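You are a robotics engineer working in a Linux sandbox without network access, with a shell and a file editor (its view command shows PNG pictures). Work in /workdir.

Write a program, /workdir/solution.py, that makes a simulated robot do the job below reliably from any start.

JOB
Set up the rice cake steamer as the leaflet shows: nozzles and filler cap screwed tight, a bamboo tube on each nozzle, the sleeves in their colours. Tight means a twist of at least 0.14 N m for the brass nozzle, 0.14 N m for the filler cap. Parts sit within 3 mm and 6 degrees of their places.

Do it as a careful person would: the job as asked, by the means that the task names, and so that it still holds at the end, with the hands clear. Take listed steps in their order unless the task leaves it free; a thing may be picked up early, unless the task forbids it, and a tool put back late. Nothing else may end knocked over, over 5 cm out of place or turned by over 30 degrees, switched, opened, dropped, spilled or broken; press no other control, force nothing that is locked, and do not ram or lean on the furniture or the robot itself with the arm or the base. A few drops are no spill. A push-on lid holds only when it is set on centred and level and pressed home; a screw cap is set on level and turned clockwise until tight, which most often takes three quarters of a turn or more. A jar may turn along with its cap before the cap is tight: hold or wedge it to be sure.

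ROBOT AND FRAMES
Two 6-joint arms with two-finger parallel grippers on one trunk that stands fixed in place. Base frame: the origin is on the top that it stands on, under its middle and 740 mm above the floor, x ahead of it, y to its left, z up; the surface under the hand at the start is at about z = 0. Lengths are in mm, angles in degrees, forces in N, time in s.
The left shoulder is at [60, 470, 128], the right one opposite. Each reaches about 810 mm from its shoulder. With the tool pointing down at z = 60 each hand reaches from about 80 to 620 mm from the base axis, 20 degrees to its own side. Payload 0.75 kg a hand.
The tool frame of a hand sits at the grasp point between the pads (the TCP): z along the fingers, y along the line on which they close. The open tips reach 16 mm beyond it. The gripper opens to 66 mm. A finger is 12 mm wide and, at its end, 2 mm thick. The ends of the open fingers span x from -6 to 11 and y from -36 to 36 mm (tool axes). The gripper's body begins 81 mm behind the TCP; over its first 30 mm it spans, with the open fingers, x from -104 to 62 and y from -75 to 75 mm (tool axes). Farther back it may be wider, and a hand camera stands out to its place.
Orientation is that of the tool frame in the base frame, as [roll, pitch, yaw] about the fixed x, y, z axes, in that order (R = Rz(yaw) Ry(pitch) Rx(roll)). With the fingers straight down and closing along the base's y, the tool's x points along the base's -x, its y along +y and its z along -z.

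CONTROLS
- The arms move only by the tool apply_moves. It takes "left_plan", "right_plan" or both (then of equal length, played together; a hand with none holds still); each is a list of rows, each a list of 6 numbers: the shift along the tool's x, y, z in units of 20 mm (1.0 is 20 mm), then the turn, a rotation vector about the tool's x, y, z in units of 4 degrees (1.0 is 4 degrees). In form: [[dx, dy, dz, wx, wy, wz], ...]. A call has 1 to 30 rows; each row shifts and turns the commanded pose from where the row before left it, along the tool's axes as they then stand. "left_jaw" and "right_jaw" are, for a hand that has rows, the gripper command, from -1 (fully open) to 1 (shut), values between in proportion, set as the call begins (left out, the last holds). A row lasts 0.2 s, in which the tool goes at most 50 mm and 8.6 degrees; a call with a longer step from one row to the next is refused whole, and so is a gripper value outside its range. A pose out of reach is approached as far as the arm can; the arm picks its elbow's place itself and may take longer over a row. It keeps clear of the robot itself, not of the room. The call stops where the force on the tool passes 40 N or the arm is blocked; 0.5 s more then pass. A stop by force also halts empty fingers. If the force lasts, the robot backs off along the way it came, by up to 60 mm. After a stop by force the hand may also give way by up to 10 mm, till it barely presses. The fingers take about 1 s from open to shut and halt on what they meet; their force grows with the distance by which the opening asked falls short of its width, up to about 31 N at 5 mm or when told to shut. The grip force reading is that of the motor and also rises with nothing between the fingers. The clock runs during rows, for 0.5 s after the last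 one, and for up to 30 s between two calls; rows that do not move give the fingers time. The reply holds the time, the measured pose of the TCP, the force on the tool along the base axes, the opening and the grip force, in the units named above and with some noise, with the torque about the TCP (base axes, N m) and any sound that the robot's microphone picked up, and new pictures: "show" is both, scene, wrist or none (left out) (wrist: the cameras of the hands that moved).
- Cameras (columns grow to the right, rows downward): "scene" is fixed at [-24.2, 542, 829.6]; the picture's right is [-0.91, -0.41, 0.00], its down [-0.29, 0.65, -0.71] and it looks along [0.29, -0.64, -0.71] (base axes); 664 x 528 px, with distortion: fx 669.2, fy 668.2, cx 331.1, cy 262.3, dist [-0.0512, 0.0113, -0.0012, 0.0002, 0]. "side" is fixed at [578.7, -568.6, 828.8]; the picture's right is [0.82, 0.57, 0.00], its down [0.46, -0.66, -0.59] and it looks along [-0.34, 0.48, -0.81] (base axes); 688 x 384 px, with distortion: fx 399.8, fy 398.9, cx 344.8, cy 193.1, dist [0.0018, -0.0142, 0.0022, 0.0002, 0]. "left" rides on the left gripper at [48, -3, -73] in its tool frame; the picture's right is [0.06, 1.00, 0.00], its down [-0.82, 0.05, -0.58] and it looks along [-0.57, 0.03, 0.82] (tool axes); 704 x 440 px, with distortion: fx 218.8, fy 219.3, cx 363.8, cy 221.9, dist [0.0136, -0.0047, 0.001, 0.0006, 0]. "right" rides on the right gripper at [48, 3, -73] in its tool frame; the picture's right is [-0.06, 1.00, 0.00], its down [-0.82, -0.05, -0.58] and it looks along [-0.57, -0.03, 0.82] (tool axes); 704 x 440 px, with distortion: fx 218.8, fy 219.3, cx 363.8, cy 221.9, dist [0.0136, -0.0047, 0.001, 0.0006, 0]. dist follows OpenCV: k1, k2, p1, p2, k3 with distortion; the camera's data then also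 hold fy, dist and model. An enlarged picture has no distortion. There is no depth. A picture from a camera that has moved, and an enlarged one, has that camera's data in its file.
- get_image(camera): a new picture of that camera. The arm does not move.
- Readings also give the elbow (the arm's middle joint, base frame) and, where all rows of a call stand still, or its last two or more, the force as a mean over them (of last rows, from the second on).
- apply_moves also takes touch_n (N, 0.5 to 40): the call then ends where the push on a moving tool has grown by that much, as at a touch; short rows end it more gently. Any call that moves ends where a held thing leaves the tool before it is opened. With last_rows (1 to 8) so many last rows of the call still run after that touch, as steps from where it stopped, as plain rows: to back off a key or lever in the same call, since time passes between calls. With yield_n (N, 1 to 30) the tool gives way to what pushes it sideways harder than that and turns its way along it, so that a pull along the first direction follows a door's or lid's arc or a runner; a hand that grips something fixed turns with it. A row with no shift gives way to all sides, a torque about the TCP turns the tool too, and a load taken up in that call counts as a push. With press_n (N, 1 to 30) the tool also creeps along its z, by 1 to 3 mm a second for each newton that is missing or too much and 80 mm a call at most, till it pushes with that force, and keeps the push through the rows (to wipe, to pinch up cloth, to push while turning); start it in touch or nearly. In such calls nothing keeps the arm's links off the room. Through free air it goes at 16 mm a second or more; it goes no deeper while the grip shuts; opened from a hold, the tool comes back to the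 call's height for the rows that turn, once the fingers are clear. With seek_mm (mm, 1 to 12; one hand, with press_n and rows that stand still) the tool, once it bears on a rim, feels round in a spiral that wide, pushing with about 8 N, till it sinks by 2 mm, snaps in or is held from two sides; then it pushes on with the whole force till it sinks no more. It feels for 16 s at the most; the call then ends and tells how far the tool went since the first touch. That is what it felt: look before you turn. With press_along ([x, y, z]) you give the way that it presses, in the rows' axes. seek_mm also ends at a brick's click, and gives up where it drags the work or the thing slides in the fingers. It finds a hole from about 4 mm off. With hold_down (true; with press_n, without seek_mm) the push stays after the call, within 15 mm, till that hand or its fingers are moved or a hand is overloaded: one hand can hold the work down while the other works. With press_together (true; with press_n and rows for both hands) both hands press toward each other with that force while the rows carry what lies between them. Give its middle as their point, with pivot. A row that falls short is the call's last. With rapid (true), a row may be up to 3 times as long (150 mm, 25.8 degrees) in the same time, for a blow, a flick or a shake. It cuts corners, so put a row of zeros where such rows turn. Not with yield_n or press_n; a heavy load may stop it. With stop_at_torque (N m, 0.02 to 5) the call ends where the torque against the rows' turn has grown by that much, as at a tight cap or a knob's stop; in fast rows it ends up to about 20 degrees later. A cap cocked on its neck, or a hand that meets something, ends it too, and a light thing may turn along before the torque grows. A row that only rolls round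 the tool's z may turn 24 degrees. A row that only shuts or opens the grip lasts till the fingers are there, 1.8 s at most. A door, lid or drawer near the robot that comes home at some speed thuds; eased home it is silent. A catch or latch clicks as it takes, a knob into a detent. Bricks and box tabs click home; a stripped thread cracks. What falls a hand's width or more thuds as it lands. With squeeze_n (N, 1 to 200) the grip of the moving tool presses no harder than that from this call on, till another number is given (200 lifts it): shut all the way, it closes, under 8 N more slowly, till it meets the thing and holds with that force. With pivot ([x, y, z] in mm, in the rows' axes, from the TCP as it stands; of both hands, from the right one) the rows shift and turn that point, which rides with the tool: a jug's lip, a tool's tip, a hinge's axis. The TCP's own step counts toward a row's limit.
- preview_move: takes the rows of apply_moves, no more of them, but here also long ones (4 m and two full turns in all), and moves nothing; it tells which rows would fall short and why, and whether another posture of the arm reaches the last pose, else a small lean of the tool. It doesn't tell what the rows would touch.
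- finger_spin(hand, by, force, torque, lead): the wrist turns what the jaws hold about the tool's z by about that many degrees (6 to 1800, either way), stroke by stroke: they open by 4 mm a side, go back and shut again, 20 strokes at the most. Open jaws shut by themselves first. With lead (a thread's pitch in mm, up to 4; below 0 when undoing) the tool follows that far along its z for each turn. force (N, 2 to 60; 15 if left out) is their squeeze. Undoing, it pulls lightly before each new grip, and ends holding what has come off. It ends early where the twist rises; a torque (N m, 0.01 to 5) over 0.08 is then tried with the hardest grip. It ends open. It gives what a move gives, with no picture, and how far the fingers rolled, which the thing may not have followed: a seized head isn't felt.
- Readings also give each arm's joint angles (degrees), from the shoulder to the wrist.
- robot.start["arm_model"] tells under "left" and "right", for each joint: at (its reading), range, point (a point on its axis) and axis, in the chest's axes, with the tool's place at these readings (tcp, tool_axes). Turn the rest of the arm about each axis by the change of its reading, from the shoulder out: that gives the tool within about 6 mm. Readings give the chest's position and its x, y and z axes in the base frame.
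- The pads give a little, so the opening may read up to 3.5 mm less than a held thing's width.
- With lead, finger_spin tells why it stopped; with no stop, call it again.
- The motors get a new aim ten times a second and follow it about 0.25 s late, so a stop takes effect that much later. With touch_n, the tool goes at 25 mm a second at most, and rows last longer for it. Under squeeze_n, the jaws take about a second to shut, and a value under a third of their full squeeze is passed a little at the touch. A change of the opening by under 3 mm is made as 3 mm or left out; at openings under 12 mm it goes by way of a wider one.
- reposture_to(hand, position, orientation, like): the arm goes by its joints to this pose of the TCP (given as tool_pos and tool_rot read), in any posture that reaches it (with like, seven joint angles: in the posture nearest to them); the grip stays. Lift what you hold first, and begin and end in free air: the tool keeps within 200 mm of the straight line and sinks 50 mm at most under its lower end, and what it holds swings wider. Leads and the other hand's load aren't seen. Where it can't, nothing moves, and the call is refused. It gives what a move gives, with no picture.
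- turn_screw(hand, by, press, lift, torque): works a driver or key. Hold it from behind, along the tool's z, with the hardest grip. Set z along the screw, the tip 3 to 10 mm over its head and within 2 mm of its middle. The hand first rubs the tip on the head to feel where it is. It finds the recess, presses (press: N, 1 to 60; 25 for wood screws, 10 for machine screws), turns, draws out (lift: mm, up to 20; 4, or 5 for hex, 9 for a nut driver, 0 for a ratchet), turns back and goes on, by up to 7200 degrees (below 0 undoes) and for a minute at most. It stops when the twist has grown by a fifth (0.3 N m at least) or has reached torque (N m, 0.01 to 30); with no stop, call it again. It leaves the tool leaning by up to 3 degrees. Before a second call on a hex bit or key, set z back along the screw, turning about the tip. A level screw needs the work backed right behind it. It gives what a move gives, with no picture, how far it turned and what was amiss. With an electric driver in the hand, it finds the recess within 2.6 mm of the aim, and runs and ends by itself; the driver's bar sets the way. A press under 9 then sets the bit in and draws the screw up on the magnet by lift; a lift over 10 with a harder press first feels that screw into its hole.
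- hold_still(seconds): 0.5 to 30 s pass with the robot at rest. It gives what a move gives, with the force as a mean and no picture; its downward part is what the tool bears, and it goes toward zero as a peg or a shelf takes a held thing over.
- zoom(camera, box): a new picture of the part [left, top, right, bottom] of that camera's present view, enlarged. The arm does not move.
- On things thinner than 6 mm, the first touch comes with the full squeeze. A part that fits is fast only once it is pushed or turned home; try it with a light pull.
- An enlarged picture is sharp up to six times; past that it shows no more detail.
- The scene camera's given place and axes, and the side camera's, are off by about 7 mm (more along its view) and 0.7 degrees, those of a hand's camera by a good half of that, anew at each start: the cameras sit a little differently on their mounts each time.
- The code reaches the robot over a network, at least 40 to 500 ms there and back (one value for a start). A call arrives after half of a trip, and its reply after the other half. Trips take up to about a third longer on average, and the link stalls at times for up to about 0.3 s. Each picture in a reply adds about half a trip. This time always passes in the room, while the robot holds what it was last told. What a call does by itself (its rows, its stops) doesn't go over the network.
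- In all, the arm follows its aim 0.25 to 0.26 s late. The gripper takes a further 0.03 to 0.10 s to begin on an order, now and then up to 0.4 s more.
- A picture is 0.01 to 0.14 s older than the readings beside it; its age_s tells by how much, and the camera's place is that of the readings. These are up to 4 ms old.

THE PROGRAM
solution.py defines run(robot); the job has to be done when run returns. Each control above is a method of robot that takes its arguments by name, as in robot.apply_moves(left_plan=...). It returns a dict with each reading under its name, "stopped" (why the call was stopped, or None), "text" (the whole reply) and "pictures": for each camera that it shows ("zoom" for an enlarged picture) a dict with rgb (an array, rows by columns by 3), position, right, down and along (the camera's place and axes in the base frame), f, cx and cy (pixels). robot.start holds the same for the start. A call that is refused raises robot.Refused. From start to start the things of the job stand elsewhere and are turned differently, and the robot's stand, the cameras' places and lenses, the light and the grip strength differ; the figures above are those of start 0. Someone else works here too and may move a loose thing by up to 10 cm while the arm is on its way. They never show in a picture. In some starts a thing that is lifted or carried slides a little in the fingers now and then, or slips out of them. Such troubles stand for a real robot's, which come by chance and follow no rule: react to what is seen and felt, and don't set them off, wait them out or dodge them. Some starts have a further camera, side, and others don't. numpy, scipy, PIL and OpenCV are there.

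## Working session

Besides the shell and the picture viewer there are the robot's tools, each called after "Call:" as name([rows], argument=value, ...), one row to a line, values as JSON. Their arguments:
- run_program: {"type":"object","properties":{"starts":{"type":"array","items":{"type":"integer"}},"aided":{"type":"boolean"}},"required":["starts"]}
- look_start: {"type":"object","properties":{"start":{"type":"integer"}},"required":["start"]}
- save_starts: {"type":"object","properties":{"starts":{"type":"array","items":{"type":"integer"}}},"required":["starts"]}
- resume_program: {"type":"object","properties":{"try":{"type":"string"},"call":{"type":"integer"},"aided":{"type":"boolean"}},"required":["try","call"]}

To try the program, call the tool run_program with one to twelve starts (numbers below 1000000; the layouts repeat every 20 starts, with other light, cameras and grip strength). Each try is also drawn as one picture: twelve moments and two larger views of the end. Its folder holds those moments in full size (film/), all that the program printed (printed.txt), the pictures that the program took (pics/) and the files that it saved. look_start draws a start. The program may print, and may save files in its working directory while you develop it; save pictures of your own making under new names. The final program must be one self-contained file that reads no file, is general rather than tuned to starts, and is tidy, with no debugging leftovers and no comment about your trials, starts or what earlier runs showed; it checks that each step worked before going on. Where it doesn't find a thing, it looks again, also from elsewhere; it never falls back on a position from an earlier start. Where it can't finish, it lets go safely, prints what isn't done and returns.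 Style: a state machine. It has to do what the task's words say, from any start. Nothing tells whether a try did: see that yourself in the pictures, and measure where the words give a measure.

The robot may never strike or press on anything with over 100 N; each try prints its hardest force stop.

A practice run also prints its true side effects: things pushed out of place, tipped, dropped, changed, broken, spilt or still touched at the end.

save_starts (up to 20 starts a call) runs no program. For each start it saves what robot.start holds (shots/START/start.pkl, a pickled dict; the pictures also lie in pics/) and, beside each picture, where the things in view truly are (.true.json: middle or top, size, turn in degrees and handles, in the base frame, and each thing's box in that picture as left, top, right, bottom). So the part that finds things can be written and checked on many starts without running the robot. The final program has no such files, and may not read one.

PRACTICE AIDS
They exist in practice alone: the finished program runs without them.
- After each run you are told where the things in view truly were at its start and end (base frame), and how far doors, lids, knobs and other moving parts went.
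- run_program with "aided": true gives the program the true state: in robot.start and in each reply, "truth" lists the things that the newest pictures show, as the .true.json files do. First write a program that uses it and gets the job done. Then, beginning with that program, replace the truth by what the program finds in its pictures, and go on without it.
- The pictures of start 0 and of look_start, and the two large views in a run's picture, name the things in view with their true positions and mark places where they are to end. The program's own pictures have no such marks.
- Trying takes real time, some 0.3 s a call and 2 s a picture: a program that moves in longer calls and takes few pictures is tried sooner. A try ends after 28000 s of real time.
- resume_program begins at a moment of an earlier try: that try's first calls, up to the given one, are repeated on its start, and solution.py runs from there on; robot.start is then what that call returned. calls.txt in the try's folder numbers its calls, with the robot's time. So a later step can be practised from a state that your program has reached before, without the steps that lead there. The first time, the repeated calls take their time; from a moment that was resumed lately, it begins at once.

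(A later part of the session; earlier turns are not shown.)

```bash
cd /workdir && cat src/10_geometry.py src/20_fit.py
```

```text
"""Sets up the rice cake steamer: filler cap, nozzles, tubes, sleeves.

Lengths are in mm and angles in radians. A pose is a 4 x 4 matrix, in the base frame unless said otherwise.
"""
import itertools
from dataclasses import dataclass, field

import cv2
import numpy as np

DEG = np.pi / 180
UP = np.array([0.0, 0.0, 1.0])


class Setback(Exception):
    """A step did not work; it may be tried again."""


# ---------------------------------------------------------------- geometry

def turn(vector):
    """Rotation matrix of a rotation vector."""
    return cv2.Rodrigues(np.asarray(vector, float))[0]


def turn_of(matrix):
    """Rotation vector of a rotation matrix or pose."""
    return cv2.Rodrigues(np.ascontiguousarray(matrix[:3, :3]))[0].ravel()


def about_y(angle):
    c, s = np.cos(angle), np.sin(angle)
    return np.array([[c, 0, s], [0, 1, 0], [-s, 0, c]])


def about_z(angle):
    c, s = np.cos(angle), np.sin(angle)
    return np.array([[c, -s, 0], [s, c, 0], [0, 0, 1]])


def pose(rotation=None, position=(0, 0, 0)):
    result = np.eye(4)
    result[:3, 3] = position
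    if rotation is not None:
        result[:3, :3] = rotation
    return result


def shift(*position):
    return pose(None, position)


def inverse(frame):
    return pose(frame[:3, :3].T, -frame[:3, :3].T @ frame[:3, 3])


def place(frame, points):
    """Points given in a frame, expressed in that frame's parent."""
    return np.asarray(points, float) @ frame[:3, :3].T + frame[:3, 3]


def nudge(twist, pivot=(0, 0, 0)):
    """The pose that turns by twist[:3] about the pivot and shifts by twist[3:]."""
    rotation = turn(twist[:3])
    return pose(rotation, twist[3:] + pivot - rotation @ pivot)


def twist_of(frame, pivot=(0, 0, 0)):
    return np.r_[turn_of(frame), place(frame, pivot) - pivot]


def unit(vectors):
    return vectors / (np.linalg.norm(vectors, axis=-1, keepdims=True) + 1e-12)


def upright(frame):
    """The nearest pose whose z points straight up."""
    return pose(about_z(heading(frame)), frame[:3, 3])


def heading(frame):
    return np.arctan2(frame[1, 0] - frame[0, 1], frame[0, 0] + frame[1, 1])


def tilt(frame):
    return np.arccos(np.clip(frame[2, 2], -1, 1))


def pointing(azimuth, lean=0.0):
    """Tool orientation: fingers down, leaning toward the azimuth, camera on the other side."""
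    return about_z(azimuth) @ about_y(-lean) @ np.diag([-1.0, 1.0, -1.0])


# ---------------------------------------------------------------- arm kinematics

UPPER_ARM = np.array([59.55, 0.0, 300.0])
FOREARM = 300.0
HAND = 199.7
JOINT_LOW = np.array([-172, -100, 20, -150, 12, -172]) * DEG
JOINT_HIGH = np.array([172, 68, 172, 150, 123, 172]) * DEG


def chain(shoulder, joints):
    """Tool pose, and a point on and the direction of each joint's axis."""
    waist = about_z(joints[0])
    forearm = waist @ about_y(joints[1] + joints[2])
    rolled = forearm @ about_z(joints[3])
    hand = rolled @ about_y(joints[4]) @ about_z(joints[5])
    elbow = shoulder + waist @ about_y(joints[1]) @ UPPER_ARM
    wrist = elbow + forearm[:, 2] * FOREARM
    points = np.array([shoulder, shoulder, elbow, wrist, wrist, wrist])
    axes = np.array([UP, waist[:, 1], waist[:, 1], forearm[:, 2], rolled[:, 1], hand[:, 2]])
    return pose(hand, wrist + hand[:, 2] * HAND), points, axes


def joints_for(shoulder, tool):
    """Elbow-up joint angles for a tool pose; stretched toward it where it is too far."""
    wrist = tool[:3, 3] - tool[:3, 2] * HAND - shoulder
    upper, crank = np.linalg.norm(UPPER_ARM), np.arctan2(UPPER_ARM[0], UPPER_ARM[2])
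    bend = np.arccos(np.clip((wrist @ wrist - upper ** 2 - FOREARM ** 2) / (2 * upper * FOREARM), -1, 1))
    waist = np.arctan2(wrist[1], wrist[0])
    pitch = (np.arctan2(np.hypot(*wrist[:2]), wrist[2])
             - np.arctan2(FOREARM * np.sin(bend), upper + FOREARM * np.cos(bend)))
    hand = (about_z(waist) @ about_y(pitch + bend)).T @ tool[:3, :3]
    return np.array([waist, pitch - crank, bend + crank, np.arctan2(hand[1, 2], hand[0, 2]),
                     tilt(hand), np.arctan2(hand[2, 1], -hand[2, 0])])
# ---------------------------------------------------------------- pictures and outline fitting

# Kinds of edge: the colour direction in which the inner side differs from the outer one.
ANY, BRASS, BORE, DARK, RICE = range(5)
EDGE_COLOURS = unit(np.array([(0, 0, 0), (.45, .15, -.88), (-.8, -.6, 0), (-1, -1, -1), (-.7, -.7, 0)], np.float32))


class View:
    """An undistorted picture with its camera's pose."""

    def __init__(self, picture):
        self.f, self.middle = picture["f"], np.array([picture["cx"], picture["cy"]])
        rgb = picture["rgb"]
        if picture.get("dist") is not None:
            ideal = np.array([[self.f, 0, picture["cx"]], [0, self.f, picture["cy"]], [0, 0, 1]])
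            real = ideal.copy()
            real[1, 1] = picture["fy"]
            rgb = cv2.undistort(rgb, real, np.array(picture["dist"]), None, ideal)
        self.image = rgb.astype(np.float32)
        self.size = np.array(rgb.shape[1::-1])
        u, _, v = np.linalg.svd(np.array([picture["right"], picture["down"], picture["along"]]).T)
        self.pose = pose(u @ v, picture["position"])
        self.masked = np.zeros(rgb.shape[:2], np.uint8)
        self.joints = None
        self.maps = {}

    def pixels(self, local):
        return self.middle + self.f * local[..., :2] / np.maximum(local[..., 2:], 1.0)

    def project(self, points):
        return self.pixels(place(inverse(self.pose), points))

    def rays(self, pixels):
        flat = (np.asarray(pixels, float) - self.middle) / self.f
        return np.concatenate([flat, np.ones(flat.shape[:-1] + (1,))], -1) @ self.pose[:3, :3].T

    def at_height(self, pixels, z):
        rays = self.rays(pixels)
        return self.pose[:3, 3] + rays * (z - self.pose[2, 3]) / np.minimum(rays[..., 2:], -1e-3)

    def shows(self, pixels):
        inside = ((pixels > 3) & (pixels < self.size - 4)).all(-1)
        column, row = np.moveaxis(np.clip(pixels, 0, self.size - 1).astype(int), -1, 0)
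        return inside & (self.masked[row, column] == 0)

    def colours(self, pixels):
        grid = pixels.astype(np.float32).reshape(len(pixels), -1, 2)
        found = cv2.remap(self.image, grid, None, cv2.INTER_LINEAR, borderMode=cv2.BORDER_REPLICATE)
        return found.reshape(pixels.shape[:-1] + (3,))

    def mask(self, points, margin):
        """Leaves the hull of these points out of all fits."""
        hull = cv2.convexHull(np.clip(self.project(points), -2e4, 2e4).astype(np.int32))
        cv2.fillConvexPoly(self.masked, hull, 1)
        cv2.polylines(self.masked, [hull], True, 1, int(2 * margin) + 1)


class Solid:
    """Body of revolution. Its profile of (r, z[, kind of a visible crease]) runs over the top, outward and down."""

    def __init__(self, profile, kind=ANY, hollow=0.0):
        self.rz = np.array([point[:2] for point in profile], float)
        self.creases = [point[2] if len(point) > 2 else None for point in profile]
        self.kind, self.hollow = kind, hollow
        steps = np.diff(self.rz, axis=0)
        self.lengths, self.along = np.linalg.norm(steps, axis=1), unit(steps)
        self.normals = self.along[:, ::-1] * [-1, 1]
        self.radius, self.low, self.high = self.rz[:, 0].max(), self.rz[:, 1].min(), self.rz[:, 1].max()
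        wall = [i for i in range(self.rz[:, 1].argmax(), len(steps)) if steps[i, 1] < 0]
        self.wall = np.array([self.rz[i + j] + [0, 2e-3 * j - 1e-3] for i in wall for j in (0, 1)])[::-1]

    def contains(self, points, margin):
        r, z = np.hypot(points[..., 0], points[..., 1]), points[..., 2]
        within = r < np.interp(z, self.wall[:, 1], self.wall[:, 0]) + margin
        if self.hollow:
            within &= r > self.hollow - margin
        return within & (z > self.low - margin) & (z < self.high + margin)

    def hides(self, points, eye, margin):
        """Which of the points it screens from the eye (all in its own frame)."""
        rays = unit(eye - points)
        a, b = (rays[:, :2] ** 2).sum(1) + 1e-9, (points[:, :2] * rays[:, :2]).sum(1)
        root = b * b - a * ((points[:, :2] ** 2).sum(1) - (self.radius + max(margin, 0)) ** 2)
        half = np.sqrt(np.maximum(root, 0))
        ends = np.array([self.low - margin, self.high + margin])
        levels = (ends - points[:, 2:]) / np.where(abs(rays[:, 2:]) < 1e-6, 1e-6, rays[:, 2:])
        near = np.maximum(np.maximum((-b - half) / a, levels.min(1)), 1.0)
        far = np.minimum(np.minimum((half - b) / a, levels.max(1)), np.linalg.norm(eye - points, axis=1))
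        crossed = (root > 0) & (far > near)
        spans = near[crossed, None] + (far - near)[crossed, None] * np.linspace(0.02, 0.98, 20)
        crossed[crossed] = self.contains(points[crossed, None] + spans[..., None] * rays[crossed, None], margin).any(1)
        return crossed

    def edges(self, eye, step):
        """Points, tangents, outward directions and kinds of the edges that face the eye."""
        found = []
        away, bearing = max(np.hypot(*eye[:2]), 1e-6), np.arctan2(eye[1], eye[0])
        for i in range(1, len(self.rz) - 1):
            r, z = self.rz[i]
            count = int(np.clip(2 * np.pi * r / step, 14, 110))
            out = circle(count, bearing + np.pi / count)
            before, after = (n[0] * (out @ eye - r) + n[1] * (eye[2] - z) > 0 for n in self.normals[i - 1:i + 1])
            rim = (before != after) & (self.along[i] @ self.normals[i - 1] < -1e-6)
            cases = [(rim, self.normals[i - 1] + self.normals[i], self.kind)]
            if self.creases[i] is not None:
                cases.append((before & after, self.along[i - 1] + self.along[i], self.creases[i]))
            for chosen, outward, kind in cases:
                u = out[chosen]
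                found.append((u * r + UP * z, u[:, [1, 0, 2]] * [-1, 1, 0], u * outward[0] + UP * outward[1],
                              np.full(len(u), kind)))
        for (r, z), (nr, nz), along, length in zip(self.rz, self.normals, self.along, self.lengths):
            grazing = (nr * r + nz * (z - eye[2])) / (max(nr, 0.5) * away)
            if nr < 0.5 or length < 0.6 * step or abs(grazing) > 0.97:
                continue
            count = int(max(1, length / step * away / np.hypot(away, eye[2] - z)))
            rz = [r, z] + np.outer((np.arange(count) + 0.5) / count * length, along)
            for side in (1, -1):
                u = circle(1, bearing + side * np.arccos(grazing)).repeat(count, 0)
                found.append((u * rz[:, :1] + UP * rz[:, 1:], u * along[0] + UP * along[1], u * nr + UP * nz,
                              np.full(count, self.kind)))
        return [np.concatenate(column) for column in zip(*found)]


class Wire:
    """Straight dark edges, each given by its two ends and its outward direction."""

    def __init__(self, lines):
        share = np.linspace(0.1, 0.9, 9)[:, None]
        start, end, outward = (np.array(column, float)[:, None] for column in zip(*lines))
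        arrays = np.broadcast_arrays(start + (end - start) * share, unit(end - start), outward)
        self.samples = [array.reshape(-1, 3) for array in arrays] + [np.full(len(lines) * len(share), DARK)]

    def edges(self, eye, step):
        return self.samples

    def hides(self, points, eye, margin):
        return np.zeros(len(points), bool)


def circle(count, phase=0.0):
    angles = phase + np.arange(count) * 2 * np.pi / count
    return np.stack([np.cos(angles), np.sin(angles), np.zeros(count)], 1)


@dataclass
class Fit:
    """A body's pose as a picture shows it; marks rate the edge samples from 0 to 1."""
    pose: np.ndarray
    marks: np.ndarray
    points: np.ndarray
    pieces: np.ndarray
    information: np.ndarray = None

    @property
    def score(self):
        return self.marks.sum() / max(len(self.marks), 20)


def outline(view, body, frame, others=(), spacing=5.0):
    """Visible edge samples of a body, a list of (shape, offset). Others, of (shape, pose), may hide some."""
    local = inverse(view.pose) @ frame
    eye = inverse(local)[:3, 3]
    found = []
    for index, (shape, offset) in enumerate(body):
        points, *rest = shape.edges(eye - offset, spacing * np.linalg.norm(eye - offset) / view.f)
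        found.append((points + offset, *rest, np.full(len(points), index)))
    points, tangents, outward, kinds, pieces = (np.concatenate(column) for column in zip(*found))
    seen = view.shows(view.pixels(place(local, points))) & (place(local, points)[:, 2] > 15)
    for shape, offset in body:
        seen[seen] = ~shape.hides(points[seen] - offset, eye - offset, -0.4)
    for shape, other in others:
        into = inverse(other) @ frame
        seen[seen] = ~shape.hides(place(into, points[seen]), place(into, eye), 1.0)
    points = points[seen]
    pixels, ahead, beside = (view.pixels(place(local, points + 0.01 * way))
                             for way in (0, tangents[seen], outward[seen]))
    normals = unit(ahead - pixels)[:, ::-1] * [1, -1]
    normals *= np.where((normals * (beside - pixels)).sum(1) < 0, -1, 1)[:, None]
    return points, pixels, normals, kinds[seen], pieces[seen]


def edge_strength(contrast, brightness):
    return np.tanh(contrast / (4 + 0.14 * brightness))


def nearest_edges(view, pixels, normals, kinds, reach):
    """Offset along each normal of the likeliest edge within reach, and its strength."""
    step, width = (0.5, 1.0) if reach <= 5 else (1.0, 1.5)
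    offsets = np.arange(-reach - step, reach + 1.5 * step, step)
    across = (normals[:, ::-1] * [-1, 1])[:, None]
    inner, outer = (sum(view.colours(pixels[:, None] + normals[:, None] * (offsets[:, None] + side) + k * across)
                        for k in (-1.5, 0, 1.5)) / 3 for side in (-width, width))
    contrast = np.where((kinds == ANY)[:, None], np.linalg.norm(inner - outer, axis=2),
                        np.maximum(((inner - outer) * EDGE_COLOURS[kinds][:, None]).sum(2), 0))
    strength = edge_strength(contrast, (inner + outer).mean(2) / 2)
    peaks = (contrast[:, 1:-1] >= contrast[:, :-2]) & (contrast[:, 1:-1] > contrast[:, 2:])
    merit = (strength + 0.15 * contrast / (contrast.max(1, keepdims=True) + 1e-6))[:, 1:-1]
    merit = merit * peaks * np.exp(-0.5 * (offsets[1:-1] / reach) ** 2)
    rows, best = np.arange(len(pixels)), merit.argmax(1) + 1
    a, b, c = (contrast[rows, best + k] for k in (-1, 0, 1))
    fraction = np.clip(0.5 * (a - c) / np.minimum(a - 2 * b + c, -1e-6), -1, 1)
    return offsets[best] + step * fraction, np.where(merit.max(1) > 0, strength[rows, best], 0)


def refine(view, body, guess, sigma, others=(), pivot=(0, 0, 0), reaches=(8, 5, 3, 2, 2)):
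    """Fits a body's outline. Sigma: how far it may turn about the pivot and shift, along its own axes."""
    frame, stiffness = guess, np.diag(1 / np.asarray(sigma, float) ** 2)
    grain = max(1.0, 0.28 * view.f / np.linalg.norm(place(guess, pivot) - view.pose[:3, 3]))
    for reach in np.multiply(reaches, grain):
        points, pixels, normals, kinds, pieces = outline(view, body, frame, others)
        if len(points) < 10:
            return Fit(frame, np.zeros(len(points)), points, pieces)
        offsets, strengths = nearest_edges(view, pixels, normals, kinds, reach)
        targets, scale = pixels + normals * offsets[:, None], max(0.5, reach / 4)
        for _ in range(4):
            local = inverse(view.pose) @ frame
            seen = place(local, points)
            errors = ((view.pixels(seen) - targets) * normals).sum(1)
            slopes = np.c_[normals, -(normals * seen[:, :2]).sum(1) / seen[:, 2]] * (view.f / seen[:, 2:])
            slopes = slopes @ local[:3, :3]
            jacobian = np.c_[np.cross(points - pivot, slopes), slopes]
            weights = (strengths / (1 + (errors / scale) ** 2) / (2 * scale)) ** 2
            information = jacobian.T @ (jacobian * weights[:, None])
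            pull = jacobian.T @ (weights * errors) + stiffness @ twist_of(inverse(guess) @ frame, pivot)
            frame = frame @ nudge(-np.linalg.solve(information + stiffness, pull), pivot)
    return Fit(frame, strengths / (1 + (errors / (1.2 * grain)) ** 4), points, pieces, information)


def edge_map(view, kind, sector):
    """Where the picture has edges of a kind whose normal lies in a 30 degree sector, at a third of its size."""
    if not view.maps:
        smooth = cv2.GaussianBlur(view.image, (0, 0), 1.2)
        view.maps["slopes"] = [cv2.Sobel(smooth, -1, *order, scale=0.28) for order in ((1, 0), (0, 1))]
        view.maps["brightness"] = smooth.mean(2)
    if (kind, sector) not in view.maps:
        dx, dy = view.maps["slopes"]
        c, s = float(np.cos(sector * 30 * DEG)), float(np.sin(sector * 30 * DEG))
        across, along = -(dx * c + dy * s), dx * s - dy * c
        if kind == ANY:
            contrast = np.sqrt((across * across).sum(2)) - 1.5 * np.sqrt((along * along).sum(2))
        else:
            contrast = across @ EDGE_COLOURS[kind] - 1.5 * abs(along @ EDGE_COLOURS[kind])
        strength = edge_strength(np.maximum(contrast, 0), view.maps["brightness"]).astype(np.float32) ** 2
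        strength = cv2.GaussianBlur(cv2.dilate(strength, np.ones((3, 3))), (0, 0), 1.5)
        view.maps[kind, sector] = np.where(view.masked, 0.15, strength)[::3, ::3].astype(np.float32)
    return view.maps[kind, sector]


def peaks_of(votes, count, window=5):
    """The highest local maxima of a map, as (value, column, row)."""
    tops = np.where(votes == cv2.dilate(votes, np.ones((window, window))), votes, -np.inf)
    best = np.argsort(-tops, axis=None)[:count]
    return [(tops.flat[i], i % votes.shape[1], i // votes.shape[1]) for i in best if np.isfinite(tops.flat[i])]


def slides(view, body, frame, others, reach, count):
    """The shifts in the picture, up to reach pixels, at which a body's outline matches best."""
    _, pixels, normals, kinds, _ = outline(view, body, frame, others, spacing=7.0)
    half = int(reach / 3) + 1
    votes = np.zeros((2 * half + 1, 2 * half + 1), np.float32)
    sectors = np.round(np.arctan2(normals[:, 1], normals[:, 0]) / (30 * DEG)).astype(int)
    sectors %= np.where(kinds == ANY, 6, 12)
    for kind, sector in set(zip(kinds, sectors)):
        padded = cv2.copyMakeBorder(edge_map(view, kind, sector), half, half + 1, half, half + 1,
                                    cv2.BORDER_CONSTANT, value=0.15)
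        for column, row in np.round(pixels[(kinds == kind) & (sectors == sector)] / 3).astype(int):
            votes += padded[row:row + 2 * half + 1, column:column + 2 * half + 1]
    return [3.0 * (np.array(cell) - half) for _, *cell in peaks_of(votes, count)]


def locate(view, body, guess, sigma, reach, others=(), pivot=(0, 0, 0), level=True, count=3):
    """Searches within reach (mm) of the guess: at the same height if level, else at the same distance."""
    centre, eye = place(guess, pivot), view.pose[:3, 3]
    fits = []
    for slide in slides(view, body, guess, others, reach * view.f / np.linalg.norm(centre - eye), count):
        pixel = view.project(centre) + slide
        if level:
            moved = view.at_height(pixel, centre[2])
        else:
            moved = eye + unit(view.rays(pixel)) * np.linalg.norm(centre - eye)
        fits.append(refine(view, body, shift(*moved - centre) @ guess, sigma, others, pivot, (16, 10, 7, 5, 3, 2, 2)))
    return max(fits, key=lambda fit: fit.score)
```

```bash
cd /workdir && cat src/30_shapes.py src/40_arm.py
```

```text
# ---------------------------------------------------------------- shapes of the things

# The boiler's frame stands on the table under its middle; x points away from the filler.
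SITES = np.array([(13.5, 50.4, 0), (52.15, 0, 0), (13.5, -50.4, 0), (-48.15, 0, 0)])
FILLER = 3
STUD_TOP = 89.0
LID = Solid([(0, 77.2), (80.7, 77.2), (81.8, 76.3), (85.0, 69.6), (0, 69.5)])
STUD = Solid([(0, 89), (2.74, 89, BORE), (4.7, 89), (5, 88.5), (5, 86.5), (5.7, 86), (5.7, 78.6), (0, 78.6)], BRASS)
NECK = Solid([(0, 89), (7.8, 89, BORE), (9.8, 89), (10.7, 87.4), (10.7, 77.9), (0, 77.9)], BRASS)
BOILER_PIVOT = np.array([0, 0, 80.0])

# A part's frame lies in the middle of its foot.
SHAPES = {
    "cap": Solid([(0, 19), (18.2, 19), (18.6, 17), (18.6, 0), (0, 0)], DARK),
    "nozzle": Solid([(0, 36), (4, 36, BORE), (8.8, 36, ANY), (10.8, 32), (10.8, 15), (15, 15, ANY), (15.7, 14),
                     (15.7, 0), (0, 0)]),
    "tube": Solid([(0, 110), (10.5, 110, RICE), (14, 110), (15, 108), (15, 36), (18, 33), (15, 30), (15, 0), (0, 0)]),
    "sleeve": Solid([(17.5, 0), (16, 1.5), (16, 38.5), (17.5, 40), (18.9, 40), (20.4, 38.5), (20.4, 1.5), (18.9, 0),
                     (17.5, 0)], hollow=16),
}

# The hand, in the tool frame, with y counted outward from a pad.
FINGERTIPS = np.array([3.5, 0, 14.7])
FINGER_HULL = np.array([(8.8, 0, 14.7), (-1.7, 0, 14.7), (19, 4.5, -33), (19, 23, -33), (28, 5, -45), (28, 26, -47),
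                        (-27, 5, -47), (-27, 26, -47), (-22, 23, -33)])
FINGER_EDGES = [((8.8, 0, 14.7), (-1.7, 0, 14.7), (0, -1, 0)), ((8.8, 0, 14.7), (11.4, 6, 1.7), (1, 0, 0.3)),
                ((-1.7, 0, 14.7), (-7.8, 1.8, -0.3), (0, -1, 0))]
# Spheres (x, y, z, radius) that fill a finger and the rest of the hand.
FINGER_SPHERES = np.array([(3.5, 1, 10, 5), (-3, 4, 0, 5), (6, 4, 0, 5), (-8, 8, -12, 7), (8, 8, -12, 7),
                           (-13, 12, -25, 9), (10, 12, -25, 9), (-16, 15, -43, 12), (16, 15, -45, 12),
                           (-9, 16, -62, 14), (9, 16, -62, 14)])
PALM_SPHERES = np.array([(x, y, -86, 17) for x in (-10, 10) for y in (-62, -37, -12, 12, 37, 62)]
                        + [(52, 0, -81, 12), (32, 0, -87, 10), (-90, 8, -115, 27), (-90, -8, -115, 27),
                           (-55, 0, -125, 18), (-8, 0, -122, 36), (0, 0, -165, 38), (0, 0, -200, 42)])


def both_fingers(points, opening):
    """Points of one finger, for the left and the right one."""
    return [(np.asarray(points, float) + [0, opening / 2, 0]) * [1, side, 1] for side in (1, -1)]


def finger_wire(opening):
    starts, ends, outward = zip(*FINGER_EDGES)
    columns = both_fingers(starts, opening), both_fingers(ends, opening), both_fingers(outward, 0)
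    return [(Wire(list(zip(*map(np.concatenate, columns)))), np.zeros(3))]
# ---------------------------------------------------------------- the arms

FULL_OPENING = 66.0
JOINT_PLAY = np.array([0.25, 0.6, 0.6, 0.25, 0.4, 0.3]) * DEG   # friction leaves a joint this far behind its aim


class Link:
    """Makes the calls to the robot and keeps its newest readings."""

    def __init__(self, robot):
        self.robot, self.readings = robot, robot.start

    def call(self, control, **arguments):
        try:
            reply = getattr(self.robot, control)(**arguments)
        except self.robot.Refused as refusal:
            raise Setback(f"{control} was refused: {refusal}") from None
        if "left_tool_pos" in reply:
            self.readings = reply
        return reply


class Arm:
    """One arm. Joint angles are as the motors read them; poses are true ones, by the calibrated errors."""

    def __init__(self, link, name):
        self.link, self.name = link, name
        self.side = 1 if name == "left" else -1
        self.shoulder = np.array([60.0, 470.0 * self.side, 128.0])
        right, along = unit(np.array([(0.059 * self.side, 0.9983, 0), (-0.5743, 0.034 * self.side, 0.8179)]))
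        down = unit(np.cross(along, right))
        self.mount = pose(np.array([np.cross(down, along), down, along]).T, (47.7, -3.0 * self.side, -74.15))
        self.lens = link.robot.start["pictures"][name]
        self.errors = np.zeros(15)      # joint offsets, twist of the camera on its mount, shift of the base
        self.aim = self.joints          # where the motors were last told to go
        self.held = None

    def reading(self, name):
        return self.link.readings[f"{self.name}_{name}"]

    @property
    def opening(self):
        return self.reading("opening")

    @property
    def joints(self):
        roll, pitch, yaw = np.radians(self.reading("tool_rot"))
        tool = pose(about_z(yaw) @ about_y(pitch) @ turn([roll, 0, 0]), self.reading("tool_pos"))
        return joints_for(self.shoulder, tool)

    @property
    def tool(self):
        return self.chain(self.joints)[0]

    @property
    def eye(self):
        """The camera's pose in the tool frame."""
        return nudge(self.errors[6:12], self.mount[:3, 3]) @ self.mount

    def chain(self, joints):
        return chain(self.shoulder + self.errors[12:], joints + self.errors[:6])

    def solve(self, tool):
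        """Joint angles that put the tool at this pose, or None."""
        joints = joints_for(self.shoulder + self.errors[12:], tool) - self.errors[:6]
        return joints if (joints > JOINT_LOW).all() and (joints < JOINT_HIGH).all() else None

    def spheres(self, joints, opening):
        """Spheres that fill the hand, what it holds and the forearm."""
        tool, points, _ = self.chain(joints)
        centres = [*both_fingers(FINGER_SPHERES[:, :3], opening), PALM_SPHERES[:, :3]]
        radii = [FINGER_SPHERES[:, 3], FINGER_SPHERES[:, 3], PALM_SPHERES[:, 3]]
        forearm = np.c_[np.linspace(points[3], points[2], 6)[1:], np.full(5, 42.0)]
        return np.r_[np.c_[place(tool, np.concatenate(centres)), np.concatenate(radii)], forearm]

    def picture(self, target=None, radius=0.0):
        """A picture from the hand's camera, enlarged to show this radius around the target."""
        width, height = self.lens["rgb"].shape[1::-1]
        if target is None:
            return self.view_of(self.link.call("get_image", camera=self.name)["pictures"][self.name])
        local = place(inverse(self.tool @ self.eye), target)
        depth = max(local[2], 20.0)
        rows = np.clip(self.lens["f"] * radius * np.linalg.norm(local) / depth ** 2, height / 12, height / 2)
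        half = np.array([rows * width / height, rows])
        middle = np.array([self.lens["cx"], self.lens["cy"]]) + self.lens["f"] * local[:2] / depth
        middle = np.clip(middle, half, [width, height] - half)
        box = [int(round(edge)) for edge in np.r_[middle - half, middle + half]]
        return self.view_of(self.link.call("zoom", camera=self.name, box=box)["pictures"]["zoom"])

    def view_of(self, picture):
        view = View(picture)
        view.joints = joints_for(self.shoulder, view.pose @ inverse(self.mount))
        view.tool = self.chain(view.joints)[0]
        view.pose = view.tool @ self.eye
        for finger in both_fingers(FINGER_HULL, self.opening):
            view.mask(place(view.tool, finger), 2 + view.f / 100)
        return view

    def play(self, aims, pace=1.0, opening=None, **options):
        """Takes the motors' aim through these joint angles. Gives the last reply."""
        rows, before = [], chain(self.shoulder, self.aim)[0]
        for start, end in zip([self.aim, *aims], aims):
            samples = [chain(self.shoulder, joints)[0] for joints in np.linspace(start, end, 7)]
            steps = np.array([twist_of(inverse(a) @ b) for a, b in zip(samples, samples[1:])]) * 6
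            longest = max(np.linalg.norm(steps[:, 3:], axis=1).max() / 44,
                          np.linalg.norm(steps[:, :3], axis=1).max() / (8 * DEG))
            for joints in np.linspace(start, end, int(longest / pace) + 2)[1:]:
                after = chain(self.shoulder, joints)[0]
                rows.append((twist_of(inverse(before) @ after), joints))
                before = after
        for first in range(0, len(rows), 30):
            twists, reached = zip(*rows[first:first + 30])
            reply = self.send(twists, opening, **options)
            if reply["stopped"]:
                break
            self.aim = reached[-1]
        return reply

    def send(self, twists, opening=None, **options):
        """One call with a row for each twist, in tool axes."""
        options[f"{self.name}_plan"] = [[*map(float, twist[3:] / 20), *map(float, twist[:3] / (4 * DEG))]
                                        for twist in twists]
        if opening is not None:
            options[f"{self.name}_jaw"] = float(np.clip(1 - 2 * opening / FULL_OPENING, -1, 1))
        reply = self.link.call("apply_moves", **options)
        if reply["stopped"]:
            self.aim = self.joints
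        return reply

    def set_jaws(self, opening, **options):
        return self.send([np.zeros(6)], opening, **options)


class Calibration:
    """Estimates both arms' errors and the boiler's place from all sightings of the boiler and of the fingertips."""

    SPREAD = np.r_[np.array([1, 1, 1, 2.5, 3, 3]) * DEG, np.full(3, 0.4 * DEG), np.full(3, 5.0), np.full(3, 1.5)]
    FLOOR = np.diag(np.r_[np.full(3, 0.08 * DEG), np.full(3, 0.3)] ** 2)

    def __init__(self, arms):
        self.arms = arms
        self.places = []        # (yaw, x, y) of the boiler, one for each time that it was found elsewhere
        self.sightings = []     # (arm, joints, boiler's pose in the camera, covariance, index of the place)
        self.fingertips = []    # (arm, their middle in the camera's frame)
        self.covariance = np.diag(np.tile(self.SPREAD, 2) ** 2)

    def boiler(self, index=-1):
        yaw, x, y = self.places[index]
        return pose(about_z(yaw), (x, y, 0))

    def slopes(self, arm, joints, index):
        """How the boiler's seen twist, less its own, changes with each unknown."""
        tool, points, axes = arm.chain(joints)
        pivot = place(self.boiler(index), BOILER_PIVOT)
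        axes = np.r_[axes, tool[:3, :3].T]
        points = np.r_[points, [place(tool, arm.mount[:3, 3])] * 3]
        slopes = np.zeros((6, 30 + 3 * len(self.places)))
        first, last = 15 * self.arms.index(arm), 30 + 3 * index
        slopes[:, first:first + 9] = np.c_[axes, np.cross(axes, pivot - points)].T
        slopes[3:, first + 9:first + 15] = np.c_[tool[:3, :3], np.eye(3)]
        slopes[2:5, last:last + 3] = -np.eye(3)
        return slopes

    def mismatch(self, sighting):
        arm, joints, local, _, index = sighting
        seen = arm.chain(joints)[0] @ arm.eye @ local
        return twist_of(seen @ inverse(self.boiler(index)), place(self.boiler(index), BOILER_PIVOT))

    def doubt(self, arm, joints):
        """Covariance of where the boiler will appear from this posture."""
        slopes = self.slopes(arm, joints, len(self.places) - 1)
        return slopes @ self.covariance @ slopes.T + self.FLOOR

    def add_place(self, frame):
        self.places.append(np.r_[heading(frame), frame[:2, 3]])
        self.covariance = np.pad(self.covariance, (0, 3))
        self.covariance[-3:, -3:] = np.diag([0.2, 30, 30]) ** 2

    def add_sighting(self, arm, view, fit):
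        """Takes a fit of the boiler in, unless it contradicts the others."""
        axes = np.kron(np.eye(2), fit.pose[:3, :3])
        noise = axes @ np.linalg.inv(fit.information + 1e-6 * np.eye(6)) @ axes.T + self.FLOOR
        sighting = (arm, view.joints, inverse(view.pose) @ fit.pose, noise, len(self.places) - 1)
        error = self.mismatch(sighting)
        if error @ np.linalg.solve(noise + self.doubt(arm, view.joints), error) > 50:
            return False
        self.sightings.append(sighting)
        self.update()
        return True

    def add_fingertips(self, arm, middle):
        self.fingertips.append((arm, middle))
        self.update()

    def update(self):
        for _ in range(4):
            prior = np.r_[np.tile(self.SPREAD, 2), np.tile([1.0, 300, 300], len(self.places))] ** -2.0
            normal = np.diag(prior)
            pull = prior * np.r_[self.arms[0].errors, self.arms[1].errors, np.zeros(3 * len(self.places))]
            terms = [(self.slopes(arm, joints, index), self.mismatch((arm, joints, local, noise, index)), noise)
                     for arm, joints, local, noise, index in self.sightings]
            for arm, middle in self.fingertips:
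                slopes, first = np.zeros((3, len(prior))), 15 * self.arms.index(arm)
                lever = arm.eye[:3, :3] @ middle
                slopes[:, first + 6:first + 12] = np.c_[np.cross(np.eye(3), lever).T, np.eye(3)]
                terms.append((slopes, place(arm.eye, middle) - FINGERTIPS, 0.3 ** 2 * np.eye(3)))
            for slopes, error, noise in terms:
                weighted = slopes.T @ np.linalg.inv(noise)
                normal += weighted @ slopes
                pull += weighted @ error
            self.covariance = np.linalg.inv(normal)
            step = self.covariance @ pull
            for arm, part in zip(self.arms, (step[:15], step[15:30])):
                arm.errors = arm.errors - part
            self.places = list(np.reshape(self.places, (-1, 3)) - step[30:].reshape(-1, 3))
```

```bash
cd /workdir && cat src/50_scene.py dev/xp.py; cat solution.py; cat build.py
```

```text
# ---------------------------------------------------------------- what stands where, and ways between it

# Upright columns (x, y, radius, top) that enclose the camera pole and the arms' bases.
FIXTURES = [(0, 0, 52, 50), (0, 0, 38, 105), (-25, 0, 35, 900)] + [
    (x, side * 470, radius, top) for side in (1, -1) for x, radius, top in ((60, 102, 22), (60, 65, 175), (-80, 62, 65))]
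TABLE_SIDES = 590.0


@dataclass(eq=False)
class Part:
    kind: str
    pose: np.ndarray
    colour: str = None
    site: int = None            # where on the boiler it sits
    seat: float = 0.0           # how high its foot is there
    grip: np.ndarray = None     # its pose in the tool frame while it is held

    @property
    def shape(self):
        return SHAPES[self.kind]

    @property
    def body(self):
        return [(self.shape, np.zeros(3))]

    @property
    def middle(self):
        return place(self.pose, UP * self.shape.high / 2)

    def spheres(self, frame):
        """Spheres that stay within its ends and reach its widest radius."""
        shape = self.shape
        inset = min(shape.radius, shape.high / 2)
        axis = np.outer(np.linspace(inset, shape.high - inset, int(shape.high / 25) + 1), UP)
        centres = (axis[:, None] + circle(6) * (shape.radius - inset)).reshape(-1, 3)
        return np.c_[place(frame, centres), np.full(len(centres), inset)]

    def columns(self):
        if tilt(self.pose) < 10 * DEG:
            return [(*self.middle[:2], self.shape.radius, self.pose[2, 3] + self.shape.high)]
        return [(x, y, radius, z + radius) for x, y, z, radius in self.spheres(self.pose)]


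class Scene:
    """The things found so far, and how near an arm comes to them."""

    def __init__(self, arms, calibration):
        self.arms, self.calibration = arms, calibration
        self.parts = []
        self.leaflet = None
        self.random = np.random.default_rng(0)

    @property
    def boiler(self):
        return self.calibration.boiler()

    def mounted(self, site, kind=None):
        return [part for part in self.parts if part.site == site and kind in (None, part.kind)]

    def boiler_body(self):
        body = [(LID, np.zeros(3))]
        for site, offset in enumerate(SITES):
            parts = self.mounted(site)
            body += [(part.shape, offset + UP * part.seat) for part in parts]
            body += [] if parts else [(NECK if site == FILLER else STUD, offset)]
        return body

    def columns(self, without=()):
        columns = list(FIXTURES)
        if self.calibration.places:
            boiler = [(0, 0, 89, 78), (0, 84, 36, 66), (0, -84, 36, 66)] + [(x, y, 9, STUD_TOP) for x, y, _ in SITES]
            columns += [(*place(self.boiler, (x, y, 0))[:2], radius, top) for x, y, radius, top in boiler]
        for part in self.parts:
            if part.site is not None:
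                part.pose = self.boiler @ shift(*SITES[part.site] + UP * part.seat)
            if part.grip is None and part not in without:
                columns += part.columns()
        return np.array(columns, float)

    def gauge(self, arm, opening=None, without=(), load=True):
        """A function that tells the least clearance of the arm at given joint angles."""
        columns = self.columns(without)
        other = self.arms[1 - self.arms.index(arm)]
        neighbour = other.spheres(other.joints, FULL_OPENING)
        opening = arm.opening if opening is None else opening

        def clearance(joints):
            spheres = arm.spheres(joints, opening)
            if arm.held and load:
                spheres = np.r_[arm.held.spheres(arm.chain(joints)[0] @ arm.held.grip), spheres]
            centres, radii = spheres[:, :3], spheres[:, 3]
            beside = np.linalg.norm(centres[:, None, :2] - columns[:, :2], axis=2) - columns[:, 2]
            above = centres[:, 2:] - columns[:, 3]
            gaps = np.where((beside > 0) & (above > 0), np.hypot(beside, above), np.maximum(beside, above)).min(1)
            apart = (np.linalg.norm(centres[:, None] - neighbour[:, :3], axis=2) - neighbour[:, 3]).min(1) - 25
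            shelves = np.maximum(TABLE_SIDES - abs(centres[:, 1]), 180 - centres[:, 0])
            gaps = np.min([gaps, apart, shelves, centres[:, 2] + 5], axis=0)
            if self.leaflet is not None:
                gaps = np.minimum(gaps, self.leaflet.distance(centres) - 10)
            return (gaps - radii).min()

        return clearance

    def route(self, arm, goal, margin=18.0):
        """Postures to pass through, the last of them the goal, that keep clear of everything."""
        clearance, start = self.gauge(arm), arm.joints
        reach = np.array([550, 550, 400, 250, 250, 110])

        def length(a, b):
            return np.linalg.norm((a - b) * reach)

        def free(a, b):
            stops = np.linspace(a, b, int(length(a, b) / 12) + 3)[1:-1]
            return all(clearance(joints) >= min(margin, *(gap + 0.08 * length(joints, end) for end, gap in ends))
                       for joints in self.random.permutation(stops))

        ends = [(end, clearance(end) - 2) for end in (start, goal)]
        if free(start, goal):
            return [goal]
        spread = np.array([0.25, 0.2, 0.2, 0.1, 0.15, 0.3])
        for scale in (0.5, 1.0, 2.0):
            stops = (start + self.random.random((150, 1)) * (goal - start)
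                     + scale * (self.random.normal(size=(150, 6)) * spread + [0, -0.25, 0, 0, 0.15, 0]))
            stops = [stop for stop in np.clip(stops, JOINT_LOW, JOINT_HIGH) if clearance(stop) > margin]
            stops.sort(key=lambda stop: length(start, stop) + length(stop, goal))
            outward = [stop for stop in stops[:60] if free(start, stop)]
            inward = [stop for stop in stops[:60] if free(stop, goal)]
            ways = sorted(itertools.product(outward, inward),
                          key=lambda way: length(start, way[0]) + length(*way) + length(way[1], goal))
            for first, second in ways[:40]:
                if first is second:
                    return [first, goal]
                if free(first, second):
                    return [first, second, goal]
        raise Setback(f"no clear way for the {arm.name} arm")
from dv import *
class Log:
    def __init__(s,robot): s.r=robot; s.calls=[]; s.last=robot.start; s.start=robot.start; s.Refused=robot.Refused; s.tag=None; s.views=[]
    def __getattr__(s,name):
        def f(**k):
            r=getattr(s.r,name)(**k)
            if 'left_tool_pos' in r: s.last=r
            s.calls.append((name,k,r,s.last if name in('zoom','get_image') else None,s.tag)); return r
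        return f
    def save(s): pickle.dump((s.start,s.calls),open('log.pkl','wb'))
KIND={'filler cap':'cap','brass nozzle':'nozzle','bamboo tube':'tube'}
class X:
    def __init__(s,robot,state=None):
        s.log=Log(robot); s.link=Link(s.log); s.views=[]
        if state:
            s.arms,s.cal,s.scene,s.extra=pickle.load(open(state,'rb'))
            for a in s.arms: a.link=s.link
        else:
            s.arms=[Arm(s.link,'left'),Arm(s.link,'right')]; s.cal=Calibration(s.arms); s.scene=Scene(s.arms,s.cal); s.extra={}
            for t in robot.start['truth']:
                k=KIND.get(t['name'],'sleeve' if 'sleeve' in t['name'] else None); c=np.array(t['centre'])
                if k: s.scene.parts.append(Part(k,shift(c[0],c[1],round((c[2]-SHAPES[k].high/2)/4)*4),t['name'].split()[0]))
                if t['name']=='steamer boiler': s.cal.add_place(pose(about_z((t['yaw']+90)*DEG),[c[0],c[1],0]))
                if 'leaflet' in t['name']: s.scene.leaflet=Leaf(c,t['yaw'])
        s.L,s.R=s.arms
    def keep(s,name):
        for a in s.arms: a.link=None
        pickle.dump((s.arms,s.cal,s.scene,s.extra),open(name+'.pkl','wb')); print('KEPT',name,'after call',len(s.log.calls))
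        for a in s.arms: a.link=s.link
    def done(s):
        for v in s.views: v.maps={}
        pickle.dump(s.views,open('views.pkl','wb'))
    def look(s,arm,P,r,tag):
        v=arm.picture(P,r); v.tag=tag; v.hand=arm.name; v.opening=arm.opening; v.truth=s.log.calls[-1][2].get('truth'); s.views.append(v); return v
    def travel(s,arm,q,**k):
        arm.aim=arm.joints+np.clip(arm.aim-arm.joints,-JOINT_PLAY,JOINT_PLAY)
        r=arm.play(s.scene.route(arm,q),**k)
        if r['stopped']: print('STOP',r['text']); raise Setback('stop')
    def park(s,arm): s.travel(arm,arm.solve(pose(pointing(-arm.side*30*DEG),(250,arm.side*400,310))))
    def vantages(s,arm,target,dists,leans=(0,20,35),off=14):
        g=s.scene.gauge(arm); out=[]
        for az in np.arange(0,360,20):
            for lean in leans:
                for d in dists:
                    R=pointing(az*DEG,lean*DEG); T=pose(R,target-R@(arm.eye[:3,3]+d*np.array([-np.sin(off*DEG),0,np.cos(off*DEG)]))); q=arm.solve(T)
                    if q is not None and abs(q[3])<80*DEG and q[4]>25*DEG and g(q)>30: out.append(q)
        return out
    def calibrate(s,arm,n=5):
        C=s.cal
        for i in range(n):
            B=place(C.boiler(),BOILER_PIVOT); qs=s.vantages(arm,B,(210,270))
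            q=max(qs,key=lambda q:np.linalg.slogdet(C.doubt(arm,q))[1]-1.0*np.abs(q-arm.joints).max())
            s.travel(arm,q,opening=66)
            if i==0:
                v=s.look(arm,place(arm.tool,FINGERTIPS),62,'fingers'); v.masked[:]=0; v.pose=arm.mount
                f=max((locate(v,finger_wire(arm.opening),shift(*(arm.mount[:3,2]*d)),[.003]*3+[5]*3,13,pivot=FINGERTIPS,level=False,count=2) for d in (-10,-5,0,5,10)),key=lambda f:f.score)
                print('fingers %.2f'%f.score,f.pose[:3,3]); C.add_fingertips(arm,place(inverse(arm.mount)@f.pose,FINGERTIPS))
            sd=np.sqrt(np.diag(C.doubt(arm,q))); v=s.look(arm,B,125 if sd[3:].max()>3 else 100,'boiler')
            f=locate(v,s.scene.boiler_body(),C.boiler(),[.1]*3+[20]*3,min(60,6+3*sd[3:].max()),pivot=BOILER_PIVOT,level=False,count=3)
            e=twist_of(inverse(C.boiler())@f.pose,BOILER_PIVOT); e[:3]/=DEG; ok=f.score>.7 and C.add_sighting(arm,v,f)
            print(arm.name,'%.2f'%f.score,ok,e,np.degrees(q).round())
        print('  errors',arm.errors/np.r_[[DEG]*9,[1]*6],'boiler',C.places[-1]/[DEG,1,1])
    def settle(s,arm,goal,way=-UP,tol=.35,n=4,back=12):
        target=arm.solve(goal); b=arm.solve(shift(*-way*back)@goal)-target
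        b=np.where(b>.5*JOINT_PLAY,1,-1)*np.maximum(abs(b),2.2*JOINT_PLAY)
        lag=-np.sign(b)*JOINT_PLAY*.5
        for i in range(n):
            aim=target+lag; arm.play([aim+b*u for u in (1,1,.7,.45,.25,.1,0)]); lag=aim-arm.joints
            e=twist_of(arm.tool@inverse(goal),goal[:3,3]); print('   settle',e/np.r_[[DEG]*3,1,1,1],'lag',lag/DEG)
            if np.hypot(*e[3:5])<tol and abs(e[5])<1.5 and np.linalg.norm(e[:2])<.4*DEG: break
    def line(s,arm,d,pace=.12,**k):
        T=arm.tool; lag=arm.aim-arm.joints; d=np.array(d,float); n=int(np.linalg.norm(d)/15)+1
        r=arm.play([arm.solve(shift(*d*u)@T)+lag for u in np.arange(1,n+1)/n],pace,**k)
        s.say(arm,r,'line',shift(*d)@T); return r
    def say(s,arm,r,what,goal=None):
        T=arm.tool; e='' if goal is None else twist_of(T@inverse(goal),goal[:3,3])/np.r_[[DEG]*3,1,1,1]
        known=('t','stopped','text','pictures','truth')
        print(what,'t',r.get('t'),'at',T[:3,3],'tilt %.1f'%(180-tilt(T)/DEG),'err',e,'F',r.get(arm.name+'_force'),'M',r.get(arm.name+'_ft_torque'),'open',arm.opening,arm.reading('gripper_force'),'|',r['stopped'],{k:v for k,v in r.items() if k not in known and not k.startswith(('left_','right_','chest'))})
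    def truth(s,v,name,near):
        c=[t for t in v.truth if name in t['name']]
        if c: t=min(c,key=lambda t:np.linalg.norm(np.array(t['centre'])-near)); print('   truth',name,t['centre'],'yaw',t['yaw'],'tilt',t['tilt'],'est',np.array(near)); return t
    def held(s,arm,part,g,pv):
        v=s.look(arm,place(arm.tool@g,pv),45 if part.kind!='tube' else 70,'held '+part.kind); v.guess=v.tool@g
        f=refine(v,part.body,v.tool@g,[.004]*3+[3,3,3],pivot=pv,reaches=(16,10,7,5,3,2)); v.fit=f
        print('held',f.score,twist_of(inverse(v.tool@g)@f.pose,pv)/np.r_[[DEG]*3,1,1,1]); s.truth(v,part.kind,place(f.pose,UP*part.shape.high/2))
        part.grip=inverse(v.tool)@f.pose; arm.held=part
    def boiler(s,arm,r=100):
        B=s.cal.boiler(); v=s.look(arm,place(B,BOILER_PIVOT),r,'boiler'); o=[(arm.held.shape,v.tool@arm.held.grip)] if arm.held else []
        f=refine(v,s.scene.boiler_body(),B,[.002,.002,.03,3,3,1],o,BOILER_PIVOT); v.fit=f
        print('boiler %.2f'%f.score,len(f.marks),twist_of(inverse(B)@f.pose,BOILER_PIVOT)/np.r_[[DEG]*3,1,1,1],[round(float(f.marks[f.pieces==k].sum())) for k in range(5)]); s.truth(v,'boiler',place(f.pose,UP*45)); return f.pose
    def roll(s,arm,a,n=1,dz=0,**k):
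        r=arm.send([np.r_[0,0,a*DEG/n,0,0,dz/n]]*n,**k); T=arm.tool; s.mz=np.array(r[arm.name+'_ft_torque'])@T[:3,2]
        print('roll %.0f'%a,'q6 %.1f'%(arm.joints[5]/DEG),T[:3,3].round(1),'Mz %.2f'%s.mz,arm.opening,(r['stopped'] or '')[:20],[(k,r[k]) for k in r if not k.startswith(('left','right','chest','t','stopped','pictures'))])
        return r
    def pick(s,arm,part,az,lean,h,x0,op):
        R=pointing(az*DEG,lean*DEG); pinch=np.array([x0,0,11.]); G=lambda:pose(R,part.pose[:3,3]+UP*h-R@pinch); up=part.shape.high-h
        s.travel(arm,arm.solve(shift(0,0,up+55)@G()),opening=op)
        v=s.look(arm,part.middle,part.shape.high/2+25,part.kind); f=locate(v,part.body,part.pose,[.003,.003,.001,20,20,.5],20); v.fit=f
        print(part.kind,'%.2f'%f.score); s.truth(v,part.kind,place(f.pose,UP*part.shape.high/2)); part.pose=upright(f.pose)
        s.settle(arm,shift(0,0,up+14)@G(),tol=.6); s.line(arm,[0,0,G()[2,3]-arm.tool[2,3]],.15)
        r=arm.set_jaws(0); s.say(arm,r,'shut',G()); g=inverse(arm.tool)@pose(about_z(az*DEG),part.pose[:3,3]); g[1,3]-=place(g,UP*h)[1]
        s.line(arm,[0,0,15],.1); s.line(arm,[0,0,60],.3); s.held(arm,part,g,UP*h); part.h=h
    def over(s,arm,part,site,az,z):
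        def goal(B,z):
            T=pose(pointing(az*DEG))@pose(about_z(heading(pose(pointing(0)).T@pose(pointing(0)))))
            return pose(about_z(az*DEG),place(B,SITES[site])*[1,1,0]+UP*z)@inverse(part.grip)
        B=s.cal.boiler(); s.travel(arm,arm.solve(goal(B,z+25))); B=s.boiler(arm); s.held(arm,part,part.grip,UP*part.h)
        s.settle(arm,goal(B,z)); s.B=B; s.extra['B']=B
    def where(s,arm,site):
        T=arm.tool@arm.held.grip; print('     part',T[:3,3]-place(s.extra['B'],SITES[site])*[1,1,0],'tilt %.1f'%(tilt(T)/DEG))
    def tr(s,arm,name):
        v=s.look(arm,place(arm.tool,[0,0,10]),60,'c'); P=arm.tool[:3,3]
        print('   TRUTH',[(t['centre'],t['yaw'],t['tilt']) for t in v.truth if t['name']=='steamer boiler' or name in t['name'] and np.linalg.norm((t['centre']-P)[:2])<35])
class Leaf:
    def __init__(s,c,yaw): s.R=about_z((yaw+90)*DEG); s.c=np.array([c[0],c[1],0])
    def distance(s,P):
        Q=(P-s.c)@s.R; return np.max([-(Q[:,0]+96)*.866+Q[:,2]*.5,abs(Q[:,1])-210,Q[:,2]-265],axis=0)
import sys; sys.path.insert(0,'/workdir/dev')
from xp import *
def run(robot):
    x=X(robot,'/workdir/runs/011_start3/done2.pkl'); L,R=x.arms
    try:
        for s,z in enumerate((81,82,78)): x.scene.mounted(s)[0].seat=z
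        x.park(L)
        N=[p for p in x.scene.parts if p.kind=='tube']
        for site,n in zip((2,1,0),N):
            x.pick(R,n,55,24,75,3,46); x.over(R,n,site,70,123); x.where(R,site); x.keep('over%d'%site)
            for i in range(7): x.line(R,[0,0,-5]); x.where(R,site)
            x.tr(R,'tube'); x.keep('on%d'%site)
            R.aim=R.joints; R.set_jaws(44); x.line(R,[0,0,70],.3); n.grip=None; n.site=site; n.seat=x.scene.mounted(site)[0].seat+15; R.held=None; x.boiler(R); x.tr(R,'tube'); x.keep('done%d'%site)
    finally: x.done()
import glob,sys
open('/workdir/dev/core.py','w').write('\n\n'.join(open(f).read() for f in sorted(glob.glob('/workdir/src/*.py'))))
if 'final' in sys.argv: open('/workdir/solution.py','w').write(open('/workdir/dev/core.py').read())
```

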